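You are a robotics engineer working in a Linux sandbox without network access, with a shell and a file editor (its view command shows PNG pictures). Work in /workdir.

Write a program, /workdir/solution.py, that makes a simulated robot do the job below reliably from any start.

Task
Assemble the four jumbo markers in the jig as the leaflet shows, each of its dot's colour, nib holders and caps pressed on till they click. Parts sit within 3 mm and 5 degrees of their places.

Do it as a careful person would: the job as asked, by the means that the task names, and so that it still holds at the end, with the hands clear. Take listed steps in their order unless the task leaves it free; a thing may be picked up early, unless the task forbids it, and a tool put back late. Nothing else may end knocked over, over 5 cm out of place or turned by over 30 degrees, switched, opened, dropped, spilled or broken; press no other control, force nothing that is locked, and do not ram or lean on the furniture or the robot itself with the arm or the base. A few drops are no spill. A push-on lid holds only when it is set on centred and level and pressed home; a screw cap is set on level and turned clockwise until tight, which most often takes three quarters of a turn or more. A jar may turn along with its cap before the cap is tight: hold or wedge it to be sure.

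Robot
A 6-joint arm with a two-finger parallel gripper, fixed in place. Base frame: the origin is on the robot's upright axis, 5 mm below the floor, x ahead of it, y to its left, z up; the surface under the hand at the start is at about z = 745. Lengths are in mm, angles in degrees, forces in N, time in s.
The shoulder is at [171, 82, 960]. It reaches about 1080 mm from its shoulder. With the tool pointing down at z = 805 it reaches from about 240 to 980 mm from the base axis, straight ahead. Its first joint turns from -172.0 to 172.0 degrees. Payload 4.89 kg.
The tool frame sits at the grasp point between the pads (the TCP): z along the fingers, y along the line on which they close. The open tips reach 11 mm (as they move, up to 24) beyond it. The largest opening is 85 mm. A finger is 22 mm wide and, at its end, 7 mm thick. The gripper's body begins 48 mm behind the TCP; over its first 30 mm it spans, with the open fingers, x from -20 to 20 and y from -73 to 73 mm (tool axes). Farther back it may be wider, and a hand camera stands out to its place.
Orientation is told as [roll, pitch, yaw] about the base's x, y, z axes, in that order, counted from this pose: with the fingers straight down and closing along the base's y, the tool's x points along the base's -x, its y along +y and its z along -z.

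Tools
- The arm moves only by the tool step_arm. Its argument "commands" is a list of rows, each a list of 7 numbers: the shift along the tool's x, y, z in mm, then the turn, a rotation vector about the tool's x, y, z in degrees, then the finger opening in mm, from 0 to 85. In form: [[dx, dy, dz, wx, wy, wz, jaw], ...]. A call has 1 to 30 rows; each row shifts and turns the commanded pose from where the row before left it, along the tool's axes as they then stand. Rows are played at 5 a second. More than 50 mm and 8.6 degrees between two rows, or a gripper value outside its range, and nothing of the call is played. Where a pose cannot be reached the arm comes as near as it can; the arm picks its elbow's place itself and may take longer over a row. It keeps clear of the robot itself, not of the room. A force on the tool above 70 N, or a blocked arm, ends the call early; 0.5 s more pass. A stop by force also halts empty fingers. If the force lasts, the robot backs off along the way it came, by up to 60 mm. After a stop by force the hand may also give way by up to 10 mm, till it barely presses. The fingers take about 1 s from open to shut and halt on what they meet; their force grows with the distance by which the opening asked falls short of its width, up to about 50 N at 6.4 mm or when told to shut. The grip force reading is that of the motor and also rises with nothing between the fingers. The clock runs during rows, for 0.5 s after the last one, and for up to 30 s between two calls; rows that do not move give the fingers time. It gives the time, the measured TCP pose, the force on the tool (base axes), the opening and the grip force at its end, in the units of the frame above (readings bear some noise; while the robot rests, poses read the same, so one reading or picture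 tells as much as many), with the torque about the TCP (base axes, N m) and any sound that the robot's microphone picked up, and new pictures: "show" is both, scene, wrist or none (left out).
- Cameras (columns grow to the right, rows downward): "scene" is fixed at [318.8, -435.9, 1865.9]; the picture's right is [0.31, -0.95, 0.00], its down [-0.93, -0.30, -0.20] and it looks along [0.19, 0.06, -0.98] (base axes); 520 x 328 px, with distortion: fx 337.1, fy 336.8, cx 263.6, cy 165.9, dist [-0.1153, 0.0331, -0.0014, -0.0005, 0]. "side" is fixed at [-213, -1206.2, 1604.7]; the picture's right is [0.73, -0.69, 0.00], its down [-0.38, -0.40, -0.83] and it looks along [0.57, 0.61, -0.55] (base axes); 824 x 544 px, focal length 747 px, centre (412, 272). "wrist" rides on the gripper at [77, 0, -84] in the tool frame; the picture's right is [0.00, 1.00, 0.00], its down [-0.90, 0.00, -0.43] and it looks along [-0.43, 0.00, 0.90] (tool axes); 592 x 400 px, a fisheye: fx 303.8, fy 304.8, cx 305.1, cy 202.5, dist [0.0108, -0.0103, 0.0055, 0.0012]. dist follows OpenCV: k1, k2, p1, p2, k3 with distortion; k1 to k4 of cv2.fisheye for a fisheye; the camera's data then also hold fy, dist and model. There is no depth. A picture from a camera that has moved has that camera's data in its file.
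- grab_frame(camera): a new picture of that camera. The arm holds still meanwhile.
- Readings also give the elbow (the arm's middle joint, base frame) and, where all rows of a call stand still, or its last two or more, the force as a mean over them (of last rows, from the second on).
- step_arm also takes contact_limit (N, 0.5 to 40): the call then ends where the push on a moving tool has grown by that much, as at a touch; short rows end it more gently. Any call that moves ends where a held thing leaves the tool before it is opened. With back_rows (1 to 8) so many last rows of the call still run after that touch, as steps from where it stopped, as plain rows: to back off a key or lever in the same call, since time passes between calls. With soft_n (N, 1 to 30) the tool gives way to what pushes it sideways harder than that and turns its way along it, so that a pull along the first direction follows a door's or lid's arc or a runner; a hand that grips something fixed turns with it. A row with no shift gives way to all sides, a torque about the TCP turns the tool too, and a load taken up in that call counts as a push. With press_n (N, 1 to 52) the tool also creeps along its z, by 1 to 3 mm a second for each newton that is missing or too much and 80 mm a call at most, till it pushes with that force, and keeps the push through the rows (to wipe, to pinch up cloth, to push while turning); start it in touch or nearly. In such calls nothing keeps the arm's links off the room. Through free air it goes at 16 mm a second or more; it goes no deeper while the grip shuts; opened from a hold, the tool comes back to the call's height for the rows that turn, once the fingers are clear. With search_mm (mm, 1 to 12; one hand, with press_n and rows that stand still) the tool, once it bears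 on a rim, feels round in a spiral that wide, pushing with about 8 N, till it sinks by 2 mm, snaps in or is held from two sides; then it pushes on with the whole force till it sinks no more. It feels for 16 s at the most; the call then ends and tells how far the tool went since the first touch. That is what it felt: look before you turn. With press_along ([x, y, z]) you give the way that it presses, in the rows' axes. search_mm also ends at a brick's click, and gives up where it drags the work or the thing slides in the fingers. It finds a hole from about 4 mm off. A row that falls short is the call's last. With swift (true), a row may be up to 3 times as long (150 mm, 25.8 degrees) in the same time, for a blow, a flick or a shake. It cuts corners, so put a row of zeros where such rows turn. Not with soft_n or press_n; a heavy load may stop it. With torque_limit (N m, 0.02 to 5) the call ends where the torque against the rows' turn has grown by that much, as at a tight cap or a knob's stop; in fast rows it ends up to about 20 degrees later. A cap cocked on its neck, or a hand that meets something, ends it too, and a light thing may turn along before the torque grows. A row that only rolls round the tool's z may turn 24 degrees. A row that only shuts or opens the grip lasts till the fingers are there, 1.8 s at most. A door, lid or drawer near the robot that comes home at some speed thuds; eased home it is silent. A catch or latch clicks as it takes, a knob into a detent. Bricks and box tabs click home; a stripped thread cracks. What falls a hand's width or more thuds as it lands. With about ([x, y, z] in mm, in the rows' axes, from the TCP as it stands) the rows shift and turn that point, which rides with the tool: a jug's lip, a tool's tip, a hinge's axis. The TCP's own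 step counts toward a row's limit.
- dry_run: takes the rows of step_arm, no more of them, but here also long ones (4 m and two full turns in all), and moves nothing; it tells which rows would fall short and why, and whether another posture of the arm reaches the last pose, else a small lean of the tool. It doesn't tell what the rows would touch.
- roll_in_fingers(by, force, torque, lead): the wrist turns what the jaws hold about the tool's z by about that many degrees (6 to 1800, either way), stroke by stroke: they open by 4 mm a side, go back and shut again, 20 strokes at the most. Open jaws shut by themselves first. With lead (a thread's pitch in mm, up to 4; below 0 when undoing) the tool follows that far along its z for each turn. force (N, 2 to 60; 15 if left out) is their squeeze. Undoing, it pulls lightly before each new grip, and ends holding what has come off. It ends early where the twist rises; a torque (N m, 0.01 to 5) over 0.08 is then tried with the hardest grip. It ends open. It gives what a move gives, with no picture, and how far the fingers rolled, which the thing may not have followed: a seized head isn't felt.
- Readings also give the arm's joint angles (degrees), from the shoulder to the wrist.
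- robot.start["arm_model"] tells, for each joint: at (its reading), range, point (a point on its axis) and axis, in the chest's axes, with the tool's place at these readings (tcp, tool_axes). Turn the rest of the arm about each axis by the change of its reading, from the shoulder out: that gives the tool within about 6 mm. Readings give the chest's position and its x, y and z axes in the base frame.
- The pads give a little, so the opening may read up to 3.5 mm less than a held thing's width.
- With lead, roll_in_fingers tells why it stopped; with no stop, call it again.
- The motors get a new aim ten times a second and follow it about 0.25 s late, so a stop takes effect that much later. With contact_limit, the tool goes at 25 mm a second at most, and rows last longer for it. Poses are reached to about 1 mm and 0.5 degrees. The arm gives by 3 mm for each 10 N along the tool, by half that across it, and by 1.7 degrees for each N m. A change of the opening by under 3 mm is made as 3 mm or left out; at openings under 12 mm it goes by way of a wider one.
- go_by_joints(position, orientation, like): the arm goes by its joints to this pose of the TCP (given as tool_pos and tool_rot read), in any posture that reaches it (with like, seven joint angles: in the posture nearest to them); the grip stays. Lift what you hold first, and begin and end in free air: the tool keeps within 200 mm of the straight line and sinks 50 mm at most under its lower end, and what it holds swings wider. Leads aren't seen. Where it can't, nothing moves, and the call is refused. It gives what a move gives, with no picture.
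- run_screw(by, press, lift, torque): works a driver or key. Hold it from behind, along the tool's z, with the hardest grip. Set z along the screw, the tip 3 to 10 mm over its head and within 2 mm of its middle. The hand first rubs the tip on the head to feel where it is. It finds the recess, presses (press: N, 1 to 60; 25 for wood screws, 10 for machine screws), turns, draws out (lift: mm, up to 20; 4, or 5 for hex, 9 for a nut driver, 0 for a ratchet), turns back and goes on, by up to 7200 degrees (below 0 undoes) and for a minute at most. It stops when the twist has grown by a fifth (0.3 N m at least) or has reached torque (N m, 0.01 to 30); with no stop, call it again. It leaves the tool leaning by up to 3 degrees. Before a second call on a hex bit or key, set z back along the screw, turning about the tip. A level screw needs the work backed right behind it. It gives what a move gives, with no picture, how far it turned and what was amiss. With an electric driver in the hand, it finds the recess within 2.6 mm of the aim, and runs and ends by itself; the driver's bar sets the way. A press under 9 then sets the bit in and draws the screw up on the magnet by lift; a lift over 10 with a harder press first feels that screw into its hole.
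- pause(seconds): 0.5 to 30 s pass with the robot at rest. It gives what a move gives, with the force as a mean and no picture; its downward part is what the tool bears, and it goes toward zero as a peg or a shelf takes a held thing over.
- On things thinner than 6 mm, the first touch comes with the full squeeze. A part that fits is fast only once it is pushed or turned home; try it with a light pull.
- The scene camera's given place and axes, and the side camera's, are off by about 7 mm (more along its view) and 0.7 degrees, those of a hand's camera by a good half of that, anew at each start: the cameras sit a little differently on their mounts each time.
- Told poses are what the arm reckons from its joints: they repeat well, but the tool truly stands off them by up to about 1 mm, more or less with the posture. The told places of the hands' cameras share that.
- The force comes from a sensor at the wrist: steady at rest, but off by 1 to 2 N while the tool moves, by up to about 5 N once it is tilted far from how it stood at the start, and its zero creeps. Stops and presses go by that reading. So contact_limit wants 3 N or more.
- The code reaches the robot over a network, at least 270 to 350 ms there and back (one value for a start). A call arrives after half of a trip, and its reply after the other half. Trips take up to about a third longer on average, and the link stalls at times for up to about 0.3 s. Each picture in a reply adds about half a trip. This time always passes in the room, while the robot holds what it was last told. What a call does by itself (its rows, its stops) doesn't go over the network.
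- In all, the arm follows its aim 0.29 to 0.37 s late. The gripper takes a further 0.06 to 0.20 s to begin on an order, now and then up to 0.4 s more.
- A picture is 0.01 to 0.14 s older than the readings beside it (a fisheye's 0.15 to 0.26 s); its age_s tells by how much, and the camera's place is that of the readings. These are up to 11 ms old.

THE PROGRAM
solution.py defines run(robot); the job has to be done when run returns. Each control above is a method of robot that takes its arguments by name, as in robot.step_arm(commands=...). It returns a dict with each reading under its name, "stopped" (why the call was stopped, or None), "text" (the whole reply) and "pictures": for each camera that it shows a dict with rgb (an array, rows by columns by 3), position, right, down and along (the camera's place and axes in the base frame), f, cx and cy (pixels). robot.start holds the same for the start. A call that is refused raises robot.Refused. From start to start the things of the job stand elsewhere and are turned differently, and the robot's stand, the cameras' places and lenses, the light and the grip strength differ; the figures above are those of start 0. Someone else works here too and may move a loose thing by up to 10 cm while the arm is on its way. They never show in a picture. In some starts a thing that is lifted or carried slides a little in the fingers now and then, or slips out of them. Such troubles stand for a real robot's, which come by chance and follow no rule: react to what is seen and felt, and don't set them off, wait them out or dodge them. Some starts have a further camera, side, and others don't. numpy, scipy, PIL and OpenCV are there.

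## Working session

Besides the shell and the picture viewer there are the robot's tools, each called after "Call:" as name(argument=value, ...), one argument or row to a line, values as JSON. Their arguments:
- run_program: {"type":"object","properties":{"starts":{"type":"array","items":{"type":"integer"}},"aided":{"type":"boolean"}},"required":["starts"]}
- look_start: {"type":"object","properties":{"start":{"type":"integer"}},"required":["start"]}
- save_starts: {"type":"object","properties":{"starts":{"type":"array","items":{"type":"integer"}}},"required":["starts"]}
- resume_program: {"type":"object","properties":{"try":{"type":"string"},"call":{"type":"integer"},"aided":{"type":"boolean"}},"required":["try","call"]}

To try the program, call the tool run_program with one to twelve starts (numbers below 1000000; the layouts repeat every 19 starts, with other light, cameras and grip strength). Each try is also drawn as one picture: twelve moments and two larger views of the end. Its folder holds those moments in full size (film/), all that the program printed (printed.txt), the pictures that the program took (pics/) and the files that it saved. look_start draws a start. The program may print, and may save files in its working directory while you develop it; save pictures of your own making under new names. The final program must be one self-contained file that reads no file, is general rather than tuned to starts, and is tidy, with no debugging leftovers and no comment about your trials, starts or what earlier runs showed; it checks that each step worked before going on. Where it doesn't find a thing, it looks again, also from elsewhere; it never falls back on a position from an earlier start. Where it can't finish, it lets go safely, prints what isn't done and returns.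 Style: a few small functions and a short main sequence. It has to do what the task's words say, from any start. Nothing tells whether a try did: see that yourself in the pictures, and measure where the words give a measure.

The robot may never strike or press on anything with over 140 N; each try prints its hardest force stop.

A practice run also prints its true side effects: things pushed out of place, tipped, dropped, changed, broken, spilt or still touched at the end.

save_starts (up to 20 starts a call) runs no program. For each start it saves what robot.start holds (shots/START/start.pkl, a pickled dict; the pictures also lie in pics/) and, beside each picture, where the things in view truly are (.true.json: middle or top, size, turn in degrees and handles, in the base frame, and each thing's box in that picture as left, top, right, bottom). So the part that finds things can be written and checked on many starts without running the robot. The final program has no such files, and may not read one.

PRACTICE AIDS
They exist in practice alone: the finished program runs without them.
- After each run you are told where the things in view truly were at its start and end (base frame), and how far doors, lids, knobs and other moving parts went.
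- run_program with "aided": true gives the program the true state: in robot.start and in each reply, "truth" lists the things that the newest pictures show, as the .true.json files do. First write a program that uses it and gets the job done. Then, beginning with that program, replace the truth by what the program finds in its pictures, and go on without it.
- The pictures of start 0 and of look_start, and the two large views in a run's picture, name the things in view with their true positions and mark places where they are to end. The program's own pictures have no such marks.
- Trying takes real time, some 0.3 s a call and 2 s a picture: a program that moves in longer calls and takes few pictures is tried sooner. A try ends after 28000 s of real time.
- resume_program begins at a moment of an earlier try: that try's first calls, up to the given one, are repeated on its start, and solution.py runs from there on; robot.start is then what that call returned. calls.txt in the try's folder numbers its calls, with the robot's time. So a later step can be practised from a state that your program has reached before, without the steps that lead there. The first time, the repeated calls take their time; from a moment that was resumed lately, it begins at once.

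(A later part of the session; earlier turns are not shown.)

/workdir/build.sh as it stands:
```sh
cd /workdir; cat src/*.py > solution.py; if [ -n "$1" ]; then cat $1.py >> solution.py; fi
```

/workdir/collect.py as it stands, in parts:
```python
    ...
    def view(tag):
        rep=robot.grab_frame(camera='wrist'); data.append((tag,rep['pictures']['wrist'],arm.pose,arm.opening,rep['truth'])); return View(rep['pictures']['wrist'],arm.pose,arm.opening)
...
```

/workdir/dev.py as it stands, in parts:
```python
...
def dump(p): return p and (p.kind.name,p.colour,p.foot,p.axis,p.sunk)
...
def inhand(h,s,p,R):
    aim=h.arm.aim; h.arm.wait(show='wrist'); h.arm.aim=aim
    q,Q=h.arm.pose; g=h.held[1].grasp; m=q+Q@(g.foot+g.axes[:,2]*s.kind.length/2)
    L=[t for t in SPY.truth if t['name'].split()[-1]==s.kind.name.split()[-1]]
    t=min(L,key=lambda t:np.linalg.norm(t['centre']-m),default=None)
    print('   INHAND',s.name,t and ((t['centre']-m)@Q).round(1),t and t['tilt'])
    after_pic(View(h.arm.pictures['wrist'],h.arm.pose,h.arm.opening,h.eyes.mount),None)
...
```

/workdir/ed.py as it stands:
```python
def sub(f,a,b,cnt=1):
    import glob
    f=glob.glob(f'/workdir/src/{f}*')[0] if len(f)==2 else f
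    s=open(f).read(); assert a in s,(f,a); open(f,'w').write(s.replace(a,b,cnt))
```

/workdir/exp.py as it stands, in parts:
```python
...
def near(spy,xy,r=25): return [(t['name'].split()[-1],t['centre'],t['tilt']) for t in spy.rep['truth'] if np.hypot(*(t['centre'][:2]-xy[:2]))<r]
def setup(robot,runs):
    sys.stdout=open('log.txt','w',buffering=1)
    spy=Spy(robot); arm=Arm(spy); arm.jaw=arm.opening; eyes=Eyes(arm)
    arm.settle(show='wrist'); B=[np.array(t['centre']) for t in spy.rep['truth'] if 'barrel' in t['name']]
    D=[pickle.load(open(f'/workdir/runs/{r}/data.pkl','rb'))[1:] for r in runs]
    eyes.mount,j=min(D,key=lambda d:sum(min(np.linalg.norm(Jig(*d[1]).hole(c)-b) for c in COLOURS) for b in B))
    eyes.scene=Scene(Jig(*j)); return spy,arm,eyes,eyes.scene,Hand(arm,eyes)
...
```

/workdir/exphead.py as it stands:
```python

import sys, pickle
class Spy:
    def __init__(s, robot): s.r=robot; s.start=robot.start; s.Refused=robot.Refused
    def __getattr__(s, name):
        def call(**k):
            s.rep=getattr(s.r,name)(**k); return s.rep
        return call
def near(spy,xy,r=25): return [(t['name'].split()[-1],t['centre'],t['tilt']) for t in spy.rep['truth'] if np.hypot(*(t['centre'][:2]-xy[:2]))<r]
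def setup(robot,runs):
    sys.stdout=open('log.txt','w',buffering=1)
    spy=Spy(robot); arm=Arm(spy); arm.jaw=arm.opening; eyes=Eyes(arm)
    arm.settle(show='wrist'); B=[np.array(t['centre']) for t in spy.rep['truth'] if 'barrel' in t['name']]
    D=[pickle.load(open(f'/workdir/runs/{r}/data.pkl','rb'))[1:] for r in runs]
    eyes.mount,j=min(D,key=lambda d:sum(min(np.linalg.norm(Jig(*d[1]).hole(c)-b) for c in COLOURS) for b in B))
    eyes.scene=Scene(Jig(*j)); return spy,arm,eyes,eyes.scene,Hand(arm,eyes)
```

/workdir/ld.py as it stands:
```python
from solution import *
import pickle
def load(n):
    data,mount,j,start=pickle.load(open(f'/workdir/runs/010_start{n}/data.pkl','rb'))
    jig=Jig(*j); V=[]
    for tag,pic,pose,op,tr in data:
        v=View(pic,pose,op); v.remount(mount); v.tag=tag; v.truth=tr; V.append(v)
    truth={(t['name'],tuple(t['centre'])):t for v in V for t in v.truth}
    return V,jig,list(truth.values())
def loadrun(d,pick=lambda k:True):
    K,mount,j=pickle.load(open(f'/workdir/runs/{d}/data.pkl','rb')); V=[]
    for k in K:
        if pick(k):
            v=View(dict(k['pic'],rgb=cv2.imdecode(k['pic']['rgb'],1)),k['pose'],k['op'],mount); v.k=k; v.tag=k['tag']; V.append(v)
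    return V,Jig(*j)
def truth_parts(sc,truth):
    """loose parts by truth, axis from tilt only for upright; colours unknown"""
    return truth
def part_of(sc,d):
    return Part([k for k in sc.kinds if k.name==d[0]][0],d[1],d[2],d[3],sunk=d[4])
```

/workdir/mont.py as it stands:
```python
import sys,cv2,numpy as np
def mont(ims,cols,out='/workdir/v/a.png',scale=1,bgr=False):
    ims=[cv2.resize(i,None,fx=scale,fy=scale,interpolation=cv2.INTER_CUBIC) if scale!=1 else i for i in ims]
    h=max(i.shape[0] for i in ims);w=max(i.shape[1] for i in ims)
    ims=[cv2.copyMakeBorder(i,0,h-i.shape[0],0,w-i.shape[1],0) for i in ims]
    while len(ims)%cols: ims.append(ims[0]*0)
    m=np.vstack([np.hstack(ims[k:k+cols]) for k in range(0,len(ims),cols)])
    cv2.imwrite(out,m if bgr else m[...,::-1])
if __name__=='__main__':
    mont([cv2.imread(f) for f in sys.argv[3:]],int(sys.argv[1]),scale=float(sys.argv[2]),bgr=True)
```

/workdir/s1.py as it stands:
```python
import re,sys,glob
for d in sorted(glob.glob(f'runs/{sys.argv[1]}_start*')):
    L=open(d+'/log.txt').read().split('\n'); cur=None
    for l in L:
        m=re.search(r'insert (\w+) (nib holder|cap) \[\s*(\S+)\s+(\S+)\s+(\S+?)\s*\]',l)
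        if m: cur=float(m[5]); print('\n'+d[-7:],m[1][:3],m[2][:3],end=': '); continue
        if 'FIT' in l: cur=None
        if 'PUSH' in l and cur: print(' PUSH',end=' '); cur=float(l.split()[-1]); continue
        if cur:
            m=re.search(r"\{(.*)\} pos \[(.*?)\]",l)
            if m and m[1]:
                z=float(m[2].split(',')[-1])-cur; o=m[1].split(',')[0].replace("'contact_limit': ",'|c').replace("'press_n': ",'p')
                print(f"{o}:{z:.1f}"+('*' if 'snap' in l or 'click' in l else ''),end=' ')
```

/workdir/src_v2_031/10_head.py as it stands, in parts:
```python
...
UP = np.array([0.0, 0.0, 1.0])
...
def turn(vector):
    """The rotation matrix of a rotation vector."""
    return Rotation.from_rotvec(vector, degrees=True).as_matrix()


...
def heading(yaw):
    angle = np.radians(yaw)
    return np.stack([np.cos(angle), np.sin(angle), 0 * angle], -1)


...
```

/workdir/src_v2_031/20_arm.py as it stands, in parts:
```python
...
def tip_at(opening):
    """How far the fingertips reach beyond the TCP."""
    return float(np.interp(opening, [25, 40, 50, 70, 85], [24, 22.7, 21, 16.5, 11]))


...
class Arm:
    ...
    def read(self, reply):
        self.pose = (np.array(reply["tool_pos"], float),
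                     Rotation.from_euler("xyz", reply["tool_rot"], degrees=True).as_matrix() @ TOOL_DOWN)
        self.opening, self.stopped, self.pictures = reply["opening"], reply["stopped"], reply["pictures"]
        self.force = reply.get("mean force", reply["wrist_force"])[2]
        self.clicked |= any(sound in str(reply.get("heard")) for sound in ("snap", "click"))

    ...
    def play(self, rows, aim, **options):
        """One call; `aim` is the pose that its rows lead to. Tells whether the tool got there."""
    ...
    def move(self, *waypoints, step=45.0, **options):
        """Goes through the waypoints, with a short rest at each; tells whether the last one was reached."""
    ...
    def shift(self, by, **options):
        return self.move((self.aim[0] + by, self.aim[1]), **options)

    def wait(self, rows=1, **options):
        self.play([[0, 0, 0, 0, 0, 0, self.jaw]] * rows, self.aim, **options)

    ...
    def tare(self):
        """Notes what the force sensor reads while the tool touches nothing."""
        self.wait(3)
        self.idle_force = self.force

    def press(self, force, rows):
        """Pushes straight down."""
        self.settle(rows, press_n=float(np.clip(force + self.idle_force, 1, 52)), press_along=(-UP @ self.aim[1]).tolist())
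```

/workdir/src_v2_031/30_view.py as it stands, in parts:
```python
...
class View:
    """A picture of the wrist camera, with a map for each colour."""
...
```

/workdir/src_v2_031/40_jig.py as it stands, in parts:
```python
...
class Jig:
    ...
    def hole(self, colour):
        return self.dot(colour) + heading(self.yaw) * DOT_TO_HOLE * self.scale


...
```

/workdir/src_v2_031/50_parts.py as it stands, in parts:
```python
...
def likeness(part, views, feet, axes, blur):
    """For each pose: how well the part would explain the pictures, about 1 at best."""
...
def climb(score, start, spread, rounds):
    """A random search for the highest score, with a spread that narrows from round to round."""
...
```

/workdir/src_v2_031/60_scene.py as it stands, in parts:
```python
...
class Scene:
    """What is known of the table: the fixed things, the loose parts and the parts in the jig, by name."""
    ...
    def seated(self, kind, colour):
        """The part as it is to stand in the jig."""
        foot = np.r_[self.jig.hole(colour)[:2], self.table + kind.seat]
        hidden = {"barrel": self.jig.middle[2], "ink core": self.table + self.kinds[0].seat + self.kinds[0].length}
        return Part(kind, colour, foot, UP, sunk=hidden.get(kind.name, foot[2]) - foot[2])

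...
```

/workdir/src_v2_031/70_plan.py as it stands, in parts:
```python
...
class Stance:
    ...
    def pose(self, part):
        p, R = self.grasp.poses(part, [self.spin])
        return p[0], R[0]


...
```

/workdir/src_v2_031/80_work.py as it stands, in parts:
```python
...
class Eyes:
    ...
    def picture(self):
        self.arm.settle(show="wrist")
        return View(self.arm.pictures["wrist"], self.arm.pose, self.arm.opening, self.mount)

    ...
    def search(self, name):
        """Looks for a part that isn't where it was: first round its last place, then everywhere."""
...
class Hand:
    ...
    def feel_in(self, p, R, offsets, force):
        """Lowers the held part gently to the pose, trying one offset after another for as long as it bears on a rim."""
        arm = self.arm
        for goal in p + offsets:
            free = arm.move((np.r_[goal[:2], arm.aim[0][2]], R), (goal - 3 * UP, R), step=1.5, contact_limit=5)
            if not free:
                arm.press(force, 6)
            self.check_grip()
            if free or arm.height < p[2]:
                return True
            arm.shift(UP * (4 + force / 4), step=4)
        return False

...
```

```bash
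cd /workdir && python3 s1.py 031 | sed 's/\(p[0-9]*\)\.[0-9]*:/\1:/g; s/|c5:/|/g; s/ p1[0-9]:/>/g' | grep nib | awk 'length>125' | cut -c1-420
```

```text
start42 bla nib: |18.5>18.1 |8.7>7.9 |9.0>8.1 |8.6>7.8 |9.0>8.5 |8.4>7.5 |8.3>8.0 |8.4>7.9 |8.3>7.5 |9.3>8.4 |9.5>8.0 |9.5>8.2 |10.5>8.5 |9.7>8.2 |8.9>8.2 |8.9>8.0 |9.0>8.0 |8.5>8.1 |4.9>4.3>4.3 p1:4.8  PUSH |3.6>-3.1* p1:-2.0 
start44 blu nib: |8.9>7.9 |8.8>8.1 |8.8>7.9 |8.6>8.2 |8.6>8.0 |8.7>7.9 |8.9>7.8 |7.8>5.5>5.5 p1:6.7  PUSH |7.4 p20:3.1 p36:1.9 p52:-2.9* p2:-1.7 
start45 blu nib: |10.2>9.5 |10.7>10.3 |10.7>9.8 |11.4>9.7 |11.4>10.3 |10.9>9.7 |11.2>10.1 |10.3>9.9 |11.0>9.9 |12.1>10.1 |11.8>10.2 |12.5>10.1 |11.1>10.0 |10.1>9.1 |10.5>9.7 |11.0>10.2 |11.0>9.6 |10.4>9.5 |10.5>9.5 |11.3>9.2 p1:9.5  PUSH |3.8>-2.5* p1:-1.5 
start49 blu nib: |9.7>9.4 |10.0>9.5 |9.8>9.1 |10.0>9.3 |9.7>8.9 |9.7>9.1 |9.7>9.4 |9.8>9.2 |9.9>9.6 |10.6>9.4 |10.0>9.2 |10.0>9.0 |10.1>9.2 |9.6>8.9 |9.7>9.2 |10.0>9.6 |10.2>9.5 |9.6>9.4 |9.4>9.1 |10.5>3.3 p1:3.6  PUSH |2.0 p20:-2.5* p2:-1.9 
```

```bash
cd /workdir && cat > p1.py <<'E'
from ed import sub
s=open('src/20_arm.py').read()
a=s.index('    def press(')
open('src/20_arm.py','w').write(s[:a]+'''    def press(self, force, rows, stir=0.0):
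        """Pushes straight down, and meanwhile goes once round a circle of radius `stir`."""
        R, circle = self.aim[1], stir * heading(np.linspace(0, 360, rows - 2))
        steps = np.diff(circle, axis=0, prepend=np.zeros((1, 3)), append=np.zeros((2, 3))) @ R
        self.play([[*step, 0, 0, 0, self.jaw] for step in steps], self.aim,
                  press_n=float(np.clip(force + self.idle_force, 1, 52)), press_along=(-UP @ R).tolist())
        self.aim = self.pose
''')
sub('80','''            if not free:
                arm.press(force, 6)''','''            if not free:
                arm.press(force, 11, stir=1.3)''')
E
python3 p1.py; grep -h "insert blue nib" runs/031_start4[459]/log.txt; cat > expbody.py <<'E'
def run(robot):
    spy,arm,eyes,sc,hand=setup2(robot,['031_start45','031_start49','031_start56'])
    p,R=arm.pose; nib=R[2,2]>-0.95
    s=sc.seated(sc.kinds[2*nib],'blue'); rise=(sc.kinds[1].seat+sc.kinds[1].length-s.kind.seat if nib else s.sunk)+12
    p0=p-rise*UP; arm.tare()
    for stir in (0,1.3,2.5,0,1.3,2.5) if nib else (0,1.3,0,1.3,0,1.3):
      for off in (0*UP,) if nib else (heading(0)*1.2,heading(90)*1.5,heading(200)*2):
        arm.move((p+off,R)); free=arm.move((p0+off+UP*(4 if nib else s.sunk-8),R),step=1.5,contact_limit=5); h=arm.height
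        if not free: arm.press(15 if nib else 9,11,stir)
        print(stir,free,round(h-p0[2],1),round(arm.height-p0[2],1),spy.rep['wrist_force'],end=' ')
        if nib: arm.wait(show='wrist'); print(near(spy,s.foot),end='')
        print()
        if nib and arm.height<p0[2]+7: return
        arm.shift(UP*(p[2]-arm.height),step=6)
E
sed -i 's/^def setup(robot,runs):/def setup2(robot,runs): return setup(robot,runs,0)\ndef setup(robot,runs,jaw=None):/; s/arm.jaw=arm.opening; eyes/arm.jaw=arm.opening if jaw is None else jaw; eyes/' exphead.py; cat exphead.py expbody.py > exp.py; ./build.sh exp
```

```text
  #244 insert blue nib holder [ 741.  -244.1  848.9]
  #330 insert blue nib holder [ 632.9 -155.7  831.7]
  #282 insert blue nib holder [ 631.7 -323.3  839.1]
```

Call:
resume_program(
  try="031_start56",
  call=77,
  aided=true,
)

```text
start 56: the program ran to its end; ended at 361 s after 71 calls; force stops 0; side effects: jumbo blue barrel is still touched; picture: runs/032_start56/film.png
truly, at the start (base frame, mm): marker barrel middle [687.0, 121.0, 787.0], turned 52.0 degrees; ink core middle [566.0, 153.0, 795.0], turned -92.0 degrees; marker barrel middle [560.0, 309.0, 787.0], turned -107.0 degrees; ink core middle [562.0, 44.0, 795.0], turned -92.0 degrees; marker barrel middle [422.0, -178.0, 787.0], turned -26.0 degrees; ink core middle [568.0, 207.0, 795.0], turned -92.0 degrees; marker barrel middle [492.0, -194.0, 787.0], turned 125.0 degrees; ink core middle [564.0, 99.0, 795.0], turned -92.0 degrees; nib holder middle [443.0, -546.0, 756.0], turned -132.0 degrees; jumbo cap middle [525.0, -462.0, 755.0], turned 169.0 degrees; nib holder middle [491.0, -402.0, 756.0], turned -110.0 degrees; jumbo cap middle [452.0, -334.0, 755.0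], turned -97.0 degrees; nib holder middle [349.0, -547.0, 756.0], turned -32.0 degrees; jumbo cap middle [708.0, -517.0, 755.0], turned 44.0 degrees; nib holder middle [601.0, -515.0, 756.0], turned -51.0 degrees; jumbo cap middle [627.0, -86.0, 755.0], turned 65.0 degrees
truly, at the end (base frame, mm): marker barrel middle [572.0, -108.0, 792.0], turned 34.0 degrees; ink core middle [566.0, 153.0, 795.0], turned -92.0 degrees; marker barrel middle [570.0, -163.0, 839.0], turned 175.0 degrees; ink core middle [562.0, 44.0, 795.0], turned -92.0 degrees; marker barrel middle [422.0, -178.0, 787.0], turned -26.0 degrees; ink core middle [568.0, 207.0, 795.0], turned -92.0 degrees; marker barrel middle [492.0, -194.0, 787.0], turned 125.0 degrees; ink core middle [564.0, 99.0, 795.0], turned -92.0 degrees; nib holder middle [443.0, -546.0, 756.0], turned -132.0 degrees; jumbo cap middle [525.0, -462.0, 755.0], turned 169.0 degrees; nib holder middle [491.0, -402.0, 756.0], turned -110.0 degrees; jumbo cap middle [452.0, -334.0, 755.0], turned -97.0 degrees; nib holder middle [349.0, -547.0, 756.0], turned -32.0 degrees; jumbo cap middle [708.0, -517.0, 755.0], turned 44.0 degrees; nib holder middle [601.0, -515.0, 756.0], turned -51.0 degrees; jumbo cap middle [627.0, -86.0, 755.0], turned 65.0 degrees
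```

Call:
resume_program(
  try="031_start45",
  call=330,
  aided=true,
)

```text
start 45: the program ran to its end; ended at 930 s after 32 calls; force stops 0; side effects: jumbo blue barrel is still touched; jumbo blue nib is still touched; picture: runs/033_start45/film.png
truly, at the start (base frame, mm): marker barrel middle [746.0, -85.0, 784.0], turned -127.0 degrees; ink core middle [645.0, 156.0, 792.0], turned -92.0 degrees; marker barrel middle [884.0, 133.0, 784.0], turned 65.0 degrees; ink core middle [642.0, 48.0, 792.0], turned -92.0 degrees; marker barrel middle [516.0, -60.0, 784.0], turned 86.0 degrees; ink core middle [647.0, 211.0, 792.0], turned -92.0 degrees; marker barrel middle [766.0, 242.0, 784.0], turned 117.0 degrees; ink core middle [643.0, 102.0, 792.0], turned -92.0 degrees; nib holder middle [684.0, -458.0, 753.0], turned 18.0 degrees; jumbo cap middle [572.0, -292.0, 753.0], turned -115.0 degrees; nib holder middle [691.0, -146.0, 753.0], turned 110.0 degrees; jumbo cap middle [739.0, -384.0, 753.0], turned -120.0 degrees; nib holder middle [783.0, -277.0, 753.0], turned -170.0 degrees; jumbo cap middle [555.0, -492.0, 753.0], turned -120.0 degrees; nib holder middle [728.0, -594.0, 753.0], turned 61.0 degrees; jumbo cap middle [720.0, -242.0, 753.0], turned -13.0 degrees
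truly, at the end (base frame, mm): marker barrel middle [651.0, -105.0, 790.0], turned -167.0 degrees; ink core middle [651.0, -104.0, 797.0], turned -110.0 degrees; marker barrel middle [650.0, -158.0, 806.0], turned 44.0 degrees; ink core middle [650.0, -158.0, 814.0], turned -104.0 degrees; marker barrel middle [648.0, -213.0, 790.0], turned 47.0 degrees; ink core middle [648.0, -212.0, 797.0], turned -138.0 degrees; marker barrel middle [645.0, -267.0, 790.0], turned 76.0 degrees; ink core middle [645.0, -267.0, 797.0], turned -116.0 degrees; nib holder middle [651.0, -105.0, 850.0], turned 170.0 degrees; jumbo cap middle [572.0, -292.0, 753.0], turned -115.0 degrees; nib holder middle [650.0, -158.0, 877.0], turned -115.0 degrees; jumbo cap middle [739.0, -384.0, 753.0], turned -120.0 degrees; nib holder middle [647.0, -213.0, 851.0], turned 162.0 degrees; jumbo cap middle [555.0, -492.0, 753.0], turned -120.0 degrees; nib holder middle [645.0, -267.0, 850.0], turned 160.0 degrees; jumbo cap middle [459.0, -336.0, 753.0], turned 55.0 degrees
```

Call:
resume_program(
  try="031_start49",
  call=282,
  aided=true,
)

```text
start 49: the program ran to its end; ended at 699 s after 6 calls; force stops 0; side effects: jumbo blue nib is still touched; picture: runs/034_start49/film.png
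truly, at the start (base frame, mm): marker barrel middle [762.0, -363.0, 776.0], turned -22.0 degrees; ink core middle [848.0, -93.0, 785.0], turned -134.0 degrees; marker barrel middle [1023.0, -244.0, 776.0], turned -103.0 degrees; ink core middle [771.0, -174.0, 785.0], turned -134.0 degrees; marker barrel middle [789.0, 14.0, 776.0], turned 130.0 degrees; ink core middle [887.0, -53.0, 785.0], turned -134.0 degrees; marker barrel middle [708.0, -23.0, 776.0], turned 48.0 degrees; ink core middle [810.0, -134.0, 785.0], turned -134.0 degrees; nib holder middle [690.0, -467.0, 744.0], turned -49.0 degrees; jumbo cap middle [336.0, -638.0, 744.0], turned 41.0 degrees; nib holder middle [499.0, -561.0, 744.0], turned -86.0 degrees; jumbo cap middle [354.0, -521.0, 744.0], turned -33.0 degrees; nib holder middle [377.0, -449.0, 744.0], turned -155.0 degrees; jumbo cap middle [584.0, -467.0, 744.0], turned -22.0 degrees; nib holder middle [505.0, -731.0, 744.0], turned -117.0 degrees; jumbo cap middle [373.0, -763.0, 744.0], turned -28.0 degrees
truly, at the end (base frame, mm): marker barrel middle [681.0, -292.0, 782.0], turned -11.0 degrees; ink core middle [682.0, -291.0, 790.0], turned -149.0 degrees; marker barrel middle [643.0, -333.0, 782.0], turned -63.0 degrees; ink core middle [643.0, -333.0, 790.0], turned -163.0 degrees; marker barrel middle [604.0, -373.0, 782.0], turned 102.0 degrees; ink core middle [603.0, -374.0, 790.0], turned -155.0 degrees; marker barrel middle [565.0, -414.0, 782.0], turned 47.0 degrees; ink core middle [565.0, -414.0, 790.0], turned -172.0 degrees; nib holder middle [681.0, -292.0, 844.0], turned 150.0 degrees; jumbo cap middle [336.0, -638.0, 744.0], turned 41.0 degrees; nib holder middle [643.0, -333.0, 844.0], turned 139.0 degrees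; jumbo cap middle [354.0, -521.0, 744.0], turned -33.0 degrees; nib holder middle [604.0, -373.0, 844.0], turned 151.0 degrees; jumbo cap middle [584.0, -467.0, 744.0], turned -22.0 degrees; nib holder middle [505.0, -731.0, 744.0], turned -117.0 degrees; jumbo cap middle [373.0, -763.0, 744.0], turned -28.0 degrees
```

```bash
cd /workdir && cat runs/032*/log.txt runs/033*/log.txt runs/034*/log.txt
```

```text
0 False 30.3 30.0 [-2.9, 0.9, 9.5] 
0 False 30.3 29.7 [-4.2, 0.0, 10.2] 
0 True 21.2 21.2 [0.3, 0.1, 0.3] 
1.3 False 30.4 30.3 [-1.0, 0.7, 6.8] 
1.3 False 28.5 19.8 [-0.7, -2.6, 1.5] 
1.3 True 23.4 23.4 [0.3, 0.7, 0.4] 
0 False 30.5 30.5 [-1.2, 0.7, 7.9] 
0 False 29.0 17.3 [-0.6, -2.8, 2.2] 
0 False 28.4 3.5 [0.3, 0.4, -0.1] 
1.3 False 30.6 30.5 [-1.0, 1.4, 10.3] 
1.3 False 29.9 21.9 [-0.5, -2.5, 1.8] 
1.3 False 28.8 14.4 [0.9, -1.9, 1.0] 
0 False 30.6 30.6 [-0.6, -0.5, 9.2] 
0 False 29.9 29.0 [-1.6, -1.9, 7.6] 
0 False 28.2 9.8 [1.1, -3.3, 2.1] 
1.3 False 29.6 21.6 [-2.9, -1.8, 3.0] 
1.3 False 30.6 30.6 [-1.2, 0.1, 8.2] 
1.3 True 21.5 21.5 [1.1, -0.5, 0.1] 
0 False 10.2 9.7 [1.0, -1.2, 13.3] [('barrel', [649.0, -159.0, 790.0], 0), ('core', [650.0, -159.0, 797.0], 0), ('holder', [650.0, -158.0, 860.0], 0)]
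1.3 False 10.2 9.7 [-0.2, -1.3, 11.5] [('barrel', [649.0, -159.0, 790.0], 0), ('core', [650.0, -159.0, 797.0], 0), ('holder', [649.0, -159.0, 860.0], 0)]
2.5 False 9.9 9.4 [0.0, -1.8, 11.6] [('barrel', [649.0, -159.0, 790.0], 1), ('core', [650.0, -159.0, 797.0], 1), ('holder', [649.0, -159.0, 860.0], 0)]
0 False 10.2 9.7 [0.1, -0.6, 14.5] [('barrel', [649.0, -158.0, 790.0], 0), ('core', [650.0, -158.0, 797.0], 0), ('holder', [650.0, -158.0, 860.0], 0)]
1.3 False 10.2 9.7 [-1.9, -1.6, 13.6] [('barrel', [650.0, -159.0, 790.0], 1), ('core', [650.0, -159.0, 797.0], 1), ('holder', [650.0, -160.0, 860.0], 1)]
2.5 False 10.6 9.7 [-1.3, -1.9, 13.9] [('barrel', [649.0, -159.0, 790.0], 0), ('core', [650.0, -159.0, 797.0], 0), ('holder', [650.0, -159.0, 860.0], 0)]
0 False 6.0 -0.4 [-2.3, 1.6, 12.6] [('barrel', [643.0, -333.0, 782.0], 0), ('core', [643.0, -333.0, 790.0], 0), ('holder', [643.0, -333.0, 844.0], 1)]
```

```bash
cd /workdir && export OMP_NUM_THREADS=1 OPENBLAS_NUM_THREADS=1; ./build.sh; cat > s4.py <<'E'
from ld import *
import re,sys,glob
out=[]
for d in sorted(x for r in sys.argv[1:] for x in glob.glob(f'runs/{r}_start*')):
    K,mount,j=pickle.load(open(d+'/data.pkl','rb')); sc=Scene(Jig(*j)); P={k['n']:k['pose'] for k in K}
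    L=open(d+'/log.txt').read().split('\n')
    for i,l in enumerate(L):
        m=re.search(r'#(\d+) insert (\w+) nib holder \[(.*)\]',l)
        if m and int(m[1]) in P:
            p=np.array(m[3].split(),float); R=P[int(m[1])][1]; s=sc.seated(sc.kinds[2],m[2])
            x,z=np.meshgrid(np.linspace(-11,11,23),np.linspace(-13,24,38)); Q=p+np.stack([x,0*x,z],-1).reshape(-1,3)@R.T-s.foot
            r=np.hypot(Q[:,0],Q[:,1]); H=[]
            for k in L[i+1:]:
                if not k.startswith('    #'): break
                mm=re.search(r"'press_n': (1\d|9)\S*\} pos \[(.*?)\]",k)
                if mm: H.append(float(mm[2].split(',')[-1])-p[2])
            if H: out.append((-Q[r<4,2].min(),len(H),min(H)))
out.sort(); print('  '.join('%.1f:%d,%.1f'%o for o in out))
E
python3 s4.py 031 027
```

```text
-13.7:1,3.5  -1.4:2,4.0  -1.4:2,3.6  -1.0:2,6.6  -1.0:2,5.6  -1.0:1,3.6  -0.9:1,6.0  -0.8:3,1.7  -0.7:3,3.4  -0.6:1,2.3  -0.6:2,6.8  -0.6:2,6.9  -0.5:2,-0.2  -0.5:1,6.3  -0.4:1,3.1  -0.3:3,0.3  -0.3:2,-0.4  -0.2:9,5.5  -0.1:1,2.9  -0.1:2,2.7  -0.1:3,0.3  -0.1:1,0.4  -0.1:5,0.9  -0.0:7,8.7  0.0:2,5.1  0.2:2,6.8  0.2:1,4.5  0.3:6,5.9  0.3:1,2.7  0.3:2,2.3  0.3:2,2.0  0.4:1,2.9  0.4:2,4.4  0.4:2,1.6  0.5:1,2.8  0.6:1,3.1  0.6:1,3.9  0.7:4,7.0  1.6:1,6.8  2.1:20,3.3  2.4:1,2.9  2.4:2,3.1  2.5:2,4.7  2.5:1,2.9  2.6:1,6.1  2.7:1,2.4  2.7:3,6.5  2.8:2,3.4  2.8:1,6.8  3.0:1,5.2  3.1:1,2.5  3.9:1,3.7  4.0:2,5.7  4.0:3,5.2  4.1:6,4.2  4.2:2,4.3  4.2:2,4.1  4.3:2,2.9  4.5:2,3.6  4.5:3,3.5  4.5:2,3.1  4.5:1,3.1  4.6:3,3.1  4.8:1,3.6  4.9:1,3.6  5.0:1,3.2  5.3:7,9.0  6.0:1,5.0  6.0:20,4.3  6.1:1,4.4  6.1:1,2.8  11.3:20,9.1
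```

```bash
cd /workdir && cat > expbody.py <<'E'
def run(robot):
    spy,arm,eyes,sc,hand=setup2(robot,['027_start15','031_start56'])
    p,R=arm.pose; core=arm.opening<18
    s=sc.seated(sc.kinds[core],'red' if core else 'blue'); p=np.r_[sc.jig.hole(s.colour)[:2],p[2]]
    rim=p-12*UP; arm.tare()
    for force,stir in ((9,2.5),(6,2.5),(6,3.2)):
      print(force,stir,end=': ')
      for off in heading(np.arange(0,360,45))*2.2:
        arm.move((p+off-5*UP,R)); free=arm.move((rim+off-8*UP,R),step=1.5,contact_limit=5); h=arm.height; q=arm.pose[0]-p
        if not free: arm.press(force,11,stir)
        print('free' if free else '(%.1f,%.1f) %.1f>%.1f'%(q[0],q[1],h-rim[2],arm.height-rim[2]),end='; ')
        arm.shift(UP*(p[2]-5-arm.height),step=6)
      arm.wait(show='wrist'); print(near(spy,s.foot),arm.pose[0])
E
cat exphead.py expbody.py > exp.py; ./build.sh exp
```

```text
(no output)
```

Call:
resume_program(
  try="031_start56",
  call=77,
  aided=true,
)

```text
start 56: the program ran to its end; ended at 408 s after 101 calls; force stops 0; side effects: jumbo blue barrel is still touched; picture: runs/035_start56/film.png
truly, at the start (base frame, mm): marker barrel middle [687.0, 121.0, 787.0], turned 52.0 degrees; ink core middle [566.0, 153.0, 795.0], turned -92.0 degrees; marker barrel middle [560.0, 309.0, 787.0], turned -107.0 degrees; ink core middle [562.0, 44.0, 795.0], turned -92.0 degrees; marker barrel middle [422.0, -178.0, 787.0], turned -26.0 degrees; ink core middle [568.0, 207.0, 795.0], turned -92.0 degrees; marker barrel middle [492.0, -194.0, 787.0], turned 125.0 degrees; ink core middle [564.0, 99.0, 795.0], turned -92.0 degrees; nib holder middle [443.0, -546.0, 756.0], turned -132.0 degrees; jumbo cap middle [525.0, -462.0, 755.0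], turned 169.0 degrees; nib holder middle [491.0, -402.0, 756.0], turned -110.0 degrees; jumbo cap middle [452.0, -334.0, 755.0], turned -97.0 degrees; nib holder middle [349.0, -547.0, 756.0], turned -32.0 degrees; jumbo cap middle [708.0, -517.0, 755.0], turned 44.0 degrees; nib holder middle [601.0, -515.0, 756.0], turned -51.0 degrees; jumbo cap middle [627.0, -86.0, 755.0], turned 65.0 degrees
truly, at the end (base frame, mm): marker barrel middle [572.0, -108.0, 792.0], turned 34.0 degrees; ink core middle [566.0, 153.0, 795.0], turned -92.0 degrees; marker barrel middle [570.0, -163.0, 834.0], turned 174.0 degrees; ink core middle [562.0, 44.0, 795.0], turned -92.0 degrees; marker barrel middle [422.0, -178.0, 787.0], turned -26.0 degrees; ink core middle [568.0, 207.0, 795.0], turned -92.0 degrees; marker barrel middle [492.0, -194.0, 787.0], turned 125.0 degrees; ink core middle [564.0, 99.0, 795.0], turned -92.0 degrees; nib holder middle [443.0, -546.0, 756.0], turned -132.0 degrees; jumbo cap middle [525.0, -462.0, 755.0], turned 169.0 degrees; nib holder middle [491.0, -402.0, 756.0], turned -110.0 degrees; jumbo cap middle [452.0, -334.0, 755.0], turned -97.0 degrees; nib holder middle [349.0, -547.0, 756.0], turned -32.0 degrees; jumbo cap middle [708.0, -517.0, 755.0], turned 44.0 degrees; nib holder middle [601.0, -515.0, 756.0], turned -51.0 degrees; jumbo cap middle [627.0, -86.0, 755.0], turned 65.0 degrees
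```

Call:
resume_program(
  try="027_start15",
  call=223,
  aided=true,
)

```text
start 15: the program ran to its end; ended at 718 s after 88 calls; force stops 0; side effects: jumbo red core is still touched; picture: runs/036_start15/film.png
truly, at the start (base frame, mm): marker barrel middle [502.0, -148.0, 792.0], turned 35.0 degrees; ink core middle [569.0, 77.0, 800.0], turned -88.0 degrees; marker barrel middle [604.0, -111.0, 779.0], turned 60.0 degrees; ink core middle [572.0, -29.0, 800.0], turned -88.0 degrees; marker barrel middle [682.0, -190.0, 792.0], turned 73.0 degrees; ink core middle [567.0, 130.0, 800.0], turned -88.0 degrees; marker barrel middle [604.0, 192.0, 792.0], turned 107.0 degrees; ink core middle [570.0, 24.0, 800.0], turned -88.0 degrees; nib holder middle [438.0, -376.0, 762.0], turned 152.0 degrees; jumbo cap middle [676.0, -401.0, 761.0], turned 63.0 degrees; nib holder middle [617.0, -612.0, 762.0], turned 175.0 degrees; jumbo cap middle [761.0, -477.0, 761.0], turned 165.0 degrees; nib holder middle [616.0, -704.0, 762.0], turned 83.0 degrees; jumbo cap middle [737.0, -364.0, 761.0], turned -163.0 degrees; nib holder middle [530.0, -279.0, 762.0], turned 132.0 degrees; jumbo cap middle [486.0, -460.0, 761.0], turned 132.0 degrees
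truly, at the end (base frame, mm): marker barrel middle [591.0, -184.0, 798.0], turned -16.0 degrees; ink core middle [590.0, -184.0, 805.0], turned -124.0 degrees; marker barrel middle [592.0, -237.0, 798.0], turned 165.0 degrees; ink core middle [592.0, -238.0, 805.0], turned -107.0 degrees; marker barrel middle [593.0, -291.0, 798.0], turned 52.0 degrees; ink core middle [588.0, -288.0, 897.0], turned -132.0 degrees; marker barrel middle [595.0, -344.0, 798.0], turned 57.0 degrees; ink core middle [595.0, -344.0, 805.0], turned -118.0 degrees; nib holder middle [438.0, -376.0, 762.0], turned 152.0 degrees; jumbo cap middle [676.0, -401.0, 761.0], turned 63.0 degrees; nib holder middle [617.0, -612.0, 762.0], turned 175.0 degrees; jumbo cap middle [761.0, -477.0, 761.0], turned 165.0 degrees; nib holder middle [616.0, -704.0, 762.0], turned 83.0 degrees; jumbo cap middle [737.0, -364.0, 761.0], turned -163.0 degrees; nib holder middle [460.0, -259.0, 762.0], turned -119.0 degrees; jumbo cap middle [486.0, -460.0, 761.0], turned 132.0 degrees
```

```bash
cd /workdir && cat runs/035*/log.txt runs/036*/log.txt
```

```text
9 2.5: (2.0,0.3) -2.5>-10.8; (2.9,2.2) -1.7>-1.7; (0.2,2.6) -1.6>-1.6; (-2.1,1.8) -1.5>-1.6; (-2.6,0.7) -1.9>-1.9; (-1.5,-1.5) -2.9>-16.9; (-0.8,-2.5) -1.8>-3.3; (0.9,-2.0) -2.8>-15.4; [('barrel', [570.0, -165.0, 834.0], 1)] [ 570.  -164.8  853.4]
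6 2.5: (1.9,-0.9) -2.9>-6.8; (2.9,1.0) -1.7>-3.6; (1.7,3.4) -1.7>-1.9; (-2.3,1.9) -1.6>-1.6; (-2.6,1.1) -1.6>-1.7; (-1.7,-0.6) -2.1>-11.0; (-1.3,-2.8) -1.8>-3.5; (0.3,-1.8) -2.8>-10.7; [('barrel', [570.0, -165.0, 834.0], 1)] [ 570.3 -165.   853.7]
6 3.2: (1.2,-0.6) -3.8>-9.3; (1.8,1.4) -1.9>-6.4; (0.6,3.4) -1.8>-2.7; (-1.4,3.9) -1.9>-1.8; (-3.1,1.6) -1.8>-5.1; (-4.1,-0.2) -2.0>-1.7; (-0.4,-1.1) -10.6>-18.4; (0.7,-1.5) -4.0>-12.3; [('barrel', [570.0, -163.0, 834.0], 0)] [ 570.2 -163.8  854.3]
9 2.5: (1.9,0.1) -0.5>-0.6; (1.5,2.0) -0.8>-1.1; (0.3,2.5) -1.0>-1.2; (-1.7,2.9) -1.3>-1.6; (-2.7,0.3) -1.3>-1.6; (-1.7,-1.8) -1.4>-1.8; (-0.7,-2.2) -1.8>-2.2; (0.3,-1.5) -2.2>-2.5; [('barrel', [594.0, -291.0, 798.0], 0), ('core', [590.0, -289.0, 892.0], 10)] [ 594.5 -291.5  945.2]
6 2.5: (1.9,0.1) -2.4>-2.6; (0.9,1.9) -2.3>-2.6; free; free; free; free; (-0.6,-2.2) -3.1>-15.3; free; [('barrel', [593.0, -291.0, 798.0], 0), ('core', [589.0, -289.0, 897.0], 15)] [ 595.5 -292.   949.5]
6 3.2: free; free; free; free; free; free; free; free; [('barrel', [593.0, -291.0, 798.0], 0), ('core', [588.0, -288.0, 897.0], 15)] [ 594.9 -291.9  949.7]
```

```bash
cd /workdir; export OMP_NUM_THREADS=1 OPENBLAS_NUM_THREADS=1; ./build.sh; cat > i0.py <<'E'
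from ld import *
import re,sys,glob
out=[]
for d in sorted(x for r in sys.argv[1:] for x in glob.glob(f'runs/{r}_start*')):
    K,mount,j=pickle.load(open(d+'/data.pkl','rb')); P={k['n']:k for k in K}
    for m in re.finditer(r'#(\d+) insert (\w+) ([a-z ]+) \[(.*)\]',open(d+'/log.txt').read()):
        if int(m[1]) in P: out.append((d[5:],P[int(m[1])],mount,j,m[2],m[3],np.array(m[4].split(),float)))
pickle.dump(out,open('/tmp/inhand.pk','wb')); print(len(out))
E
python3 i0.py 027 031; cat > i1.py <<'E'
from ld import *
import sys
from mont import mont
def est(part,view,foot,axis,W=0.004):
    p,R=view.tool; pivot=np.array([0,0,tip_at(view.opening)-10]); y=np.array([0,1.,0])
    def poses(x):
        T=turn(x[:,2:]*y)
        return pivot+T@(foot-pivot)+np.c_[x[:,0],0*x[:,0],x[:,1]],T@axis
    def score(x,blur):
        f,a=poses(x)
        return likeness(part,[view],p+f@R.T,a@R.T,blur)-W*((x/[1,1,3])**2).sum(1)
    x,m=climb(score,np.zeros(3),np.array([2,2,8.]),7)
    f,a=poses(x[None]); return x,m,m-score(np.zeros((1,3)),0)[0],f[0]-foot,f[0]+a[0]*part.kind.length/2
if __name__=='__main__':
  A={}; ims={}
  for d,k,mount,j,c,kn,p in pickle.load(open('/tmp/inhand.pk','rb')):
    sc=Scene(Jig(*j)); kind=[q for q in sc.kinds if q.name==kn][0]; s=sc.seated(kind,c); s.sunk=0
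    v=View(dict(k['pic'],rgb=cv2.imdecode(k['pic']['rgb'],1)),k['pose'],k['op'],mount); q,R=v.tool
    foot,axis=(s.foot-p)@R,UP@R; mid=foot+axis*kind.length/2
    t=min((t for t in k['truth'] if t['name'].split()[-1]==kn.split()[-1]),key=lambda t:np.linalg.norm(t['centre']-q-R@mid))
    x,m,gain,df,m2=est(s,v,foot,axis); lat=np.cross([0,1,0],axis); tm=(t['centre']-q)@R
    A.setdefault(kn,[]).append([df@lat,(m2-tm)@lat,(mid-tm)@lat,x[2],m,gain])
    ims.setdefault((kn,c),v.picture['rgb'][130:400,180:430])
    if abs(df@lat)>2.2 or 3<t['tilt']<177: print(d,c,kn,'foot %.1f'%(df@lat),x.round(1),'m %.2f gain %.2f'%(m,gain),'true',(tm-mid).round(1),t['tilt'])
  for kn,a in A.items(): a=np.array(a); print(kn,len(a),a.mean(0).round(2),a.std(0).round(2))
  mont([ims[k,c] for c in('black','red') for k in A],4)
E
python3 i1.py | tail -50
```

```text
290
031_start43 red cap foot 2.9 [-1.1  1.1 -3.2] m 0.71 gain 0.13 true [-0.7 -0.4 -0.7] 1
031_start43 black cap foot 2.9 [-1.4  2.4 -0.3] m 0.49 gain 0.04 true [-0.7  0.3 -0.5] 1
031_start44 black ink core foot -5.4 [-1.2  1.4  4.5] m 0.47 gain 0.08 true [-1.6  0.4  0.3] 0
031_start44 green nib holder foot 3.8 [-2.2  2.5 -2.6] m 0.37 gain 0.09 true [-2.   0.  -1.2] 1
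031_start44 red nib holder foot 2.7 [-1.3  1.8 -2.4] m 0.48 gain 0.10 true [-1.   0.6 -1.1] 0
031_start44 black nib holder foot 2.6 [-0.1  1.4 -4.7] m 0.39 gain 0.10 true [-1.9  0.3  0.4] 1
031_start44 blue cap foot 2.2 [-1.2  1.8 -0.1] m 0.62 gain 0.09 true [-1.1  0.5 -1.4] 0
031_start44 green cap foot 5.2 [-2.1  3.1 -4.7] m 0.39 gain 0.14 true [-1.4  0.7 -0.2] 0
031_start44 red cap foot 2.3 [-1.3  1.7 -0.6] m 0.61 gain 0.07 true [-1.9  0.4 -0. ] 1
031_start44 black cap foot 2.6 [-1.4  2.2 -0. ] m 0.72 gain 0.12 true [-2.3  0.8 -0.2] 1
031_start45 black barrel foot 2.4 [-1.  -1.  -1.7] m 0.37 gain 0.25 true [-0.6  0.  -0.3] 0
031_start45 black ink core foot -4.2 [-0.8  0.2  3.2] m 0.52 gain 0.25 true [-1.1 -0.3 -0.5] 0
031_start45 black nib holder foot 3.8 [-2.4  2.7 -1.8] m 0.34 gain 0.13 true [-0.9 -0.  -0.4] 0
031_start45 green nib holder foot 2.7 [-0.9  1.6 -3.6] m 0.38 gain 0.08 true [-1.4 -0.2  0.1] 0
031_start45 red nib holder foot 3.0 [-1.2  1.8 -3.3] m 0.54 gain 0.06 true [-0.6 -0.4 -1. ] 0
031_start45 blue nib holder foot 4.4 [-2.8  3.5 -0.8] m 0.49 gain 0.17 true [-0.6 -0.4  0.8] 0
031_start46 black barrel foot 4.2 [-2.5  0.3 -1.7] m 0.34 gain 0.41 true [-2.  -0.6 -0.2] 0
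031_start46 black ink core foot -3.5 [-0.2  0.2  2.5] m 0.49 gain 0.29 true [-0.7 -0.2  0.5] 0
031_start46 green nib holder foot 3.1 [-2.6  2.  -0.3] m 0.38 gain 0.07 true [-0.8 -0.1 -0.8] 0
031_start46 red nib holder foot 2.6 [-1.2  1.  -4.9] m 0.47 gain 0.05 true [-0.5  0.4  0.5] 1
031_start46 blue nib holder foot 3.2 [-0.4  2.2 -4.4] m 0.46 gain 0.10 true [-0.1 -0.1  0. ] 0
031_start46 black cap foot 2.9 [-1.3  1.7 -2.9] m 0.57 gain 0.16 true [-0.7 -0.4 -0.6] 1
031_start47 black barrel foot 5.6 [-2.  -0.9 -4.1] m 0.42 gain 0.47 true [-0.9  0.5 -0.1] 0
031_start47 black ink core foot -4.7 [-1.3 -0.3  3.9] m 0.53 gain 0.28 true [-1.8  0.5 -0.4] 1
031_start47 black nib holder foot 2.5 [-1.3  1.6 -2.7] m 0.34 gain 0.15 true [-0.4 -0.8  0. ] 0
031_start47 red cap foot 1.8 [-0.5  0.9 -2.4] m 0.70 gain 0.10 true [ 0.4 -0.3  0. ] 4
031_start48 black ink core foot -3.2 [-0.5 -0.4  2.4] m 0.52 gain 0.21 true [-2.   0.1  0.9] 1
031_start48 black nib holder foot 4.3 [-3.4  3.   0.7] m 0.29 gain 0.03 true [-0.6 -0.2 -0.9] 0
031_start48 green nib holder foot 3.1 [-2.4  1.6 -1.7] m 0.29 gain 0.09 true [-1.2 -0.1 -0.9] 0
031_start48 red nib holder foot 3.6 [-1.9  2.5 -2.2] m 0.44 gain 0.03 true [-0.9 -0.3 -0.1] 0
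031_start48 blue nib holder foot 4.0 [-4.1  2.2 -2.9] m 0.33 gain 0.13 true [-1.5  0.  -0.7] 0
031_start48 black cap foot 3.4 [-2.2  3.   0.7] m 0.44 gain 0.11 true [ 0.1 -0.1  0.3] 1
031_start48 green cap foot 2.7 [-1.   1.7 -1.5] m 0.48 gain 0.09 true [ 0.8 -0.5 -0.9] 1
031_start49 blue barrel foot 3.8 [-1.2 -0.7 -2.7] m 0.43 gain 0.38 true [0.2 0.3 0.7] 0
031_start49 black ink core foot -4.5 [-1.7  0.2  3.8] m 0.50 gain 0.23 true [-0.4  0.4 -0.5] 1
031_start49 black nib holder foot 3.9 [-4.   2.4 -0.3] m 0.36 gain 0.13 true [-0.1 -0.4 -1. ] 0
031_start49 red nib holder foot 3.6 [-2.6  2.5 -1.5] m 0.37 gain 0.05 true [ 0.1 -0.4  0.4] 1
031_start49 blue nib holder foot 2.8 [-2.2  2.   0.7] m 0.39 gain 0.08 true [-0.1 -0.3 -0.3] 0
031_start49 green nib holder foot 3.3 [-2.   2.1 -2.8] m 0.40 gain 0.08 true [ 1.   0.1 -0.9] 0
031_start56 black barrel foot 3.0 [-1.3 -1.1 -2. ] m 0.37 gain 0.35 true [-0.5 -0.3 -0.7] 0
031_start56 green barrel foot 2.5 [-1.  -1.  -1.8] m 0.39 gain 0.21 true [-0.5  0.3 -0.9] 0
031_start56 black ink core foot -3.0 [-0.2  0.6  2. ] m 0.52 gain 0.26 true [-1.3 -0.6 -0.2] 1
031_start56 green nib holder foot 3.8 [-3.   2.2 -1.2] m 0.35 gain 0.08 true [-2.1 -0.3 -0.2] 0
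031_start56 red nib holder foot 2.4 [-2.3  1.4  0.6] m 0.40 gain 0.04 true [-1.6  0.4 -0.7] 0
031_start56 blue nib holder foot 3.7 [-2.9  2.2 -1.2] m 0.41 gain 0.09 true [-1.2 -0.  -0. ] 0
031_start56 green cap foot 2.9 [-0.4  1.3 -3. ] m 0.69 gain 0.12 true [-0.3  0.2 -0.4] 1
barrel 73 [ 1.87  0.16 -0.31 -1.86  0.46  0.18] [1.76 0.95 0.6  1.52 0.1  0.1 ]
ink core 73 [-1.2  -1.71 -0.97  0.57  0.63  0.12] [2.1  1.11 0.62 1.64 0.13 0.09]
nib holder 72 [ 2.34  1.83  0.01 -1.16  0.39  0.09] [1.32 1.43 0.73 2.49 0.09 0.05]
cap 72 [1.58 1.66 0.03 0.15 0.61 0.13] [1.6  1.07 0.62 2.76 0.11 0.07]
```

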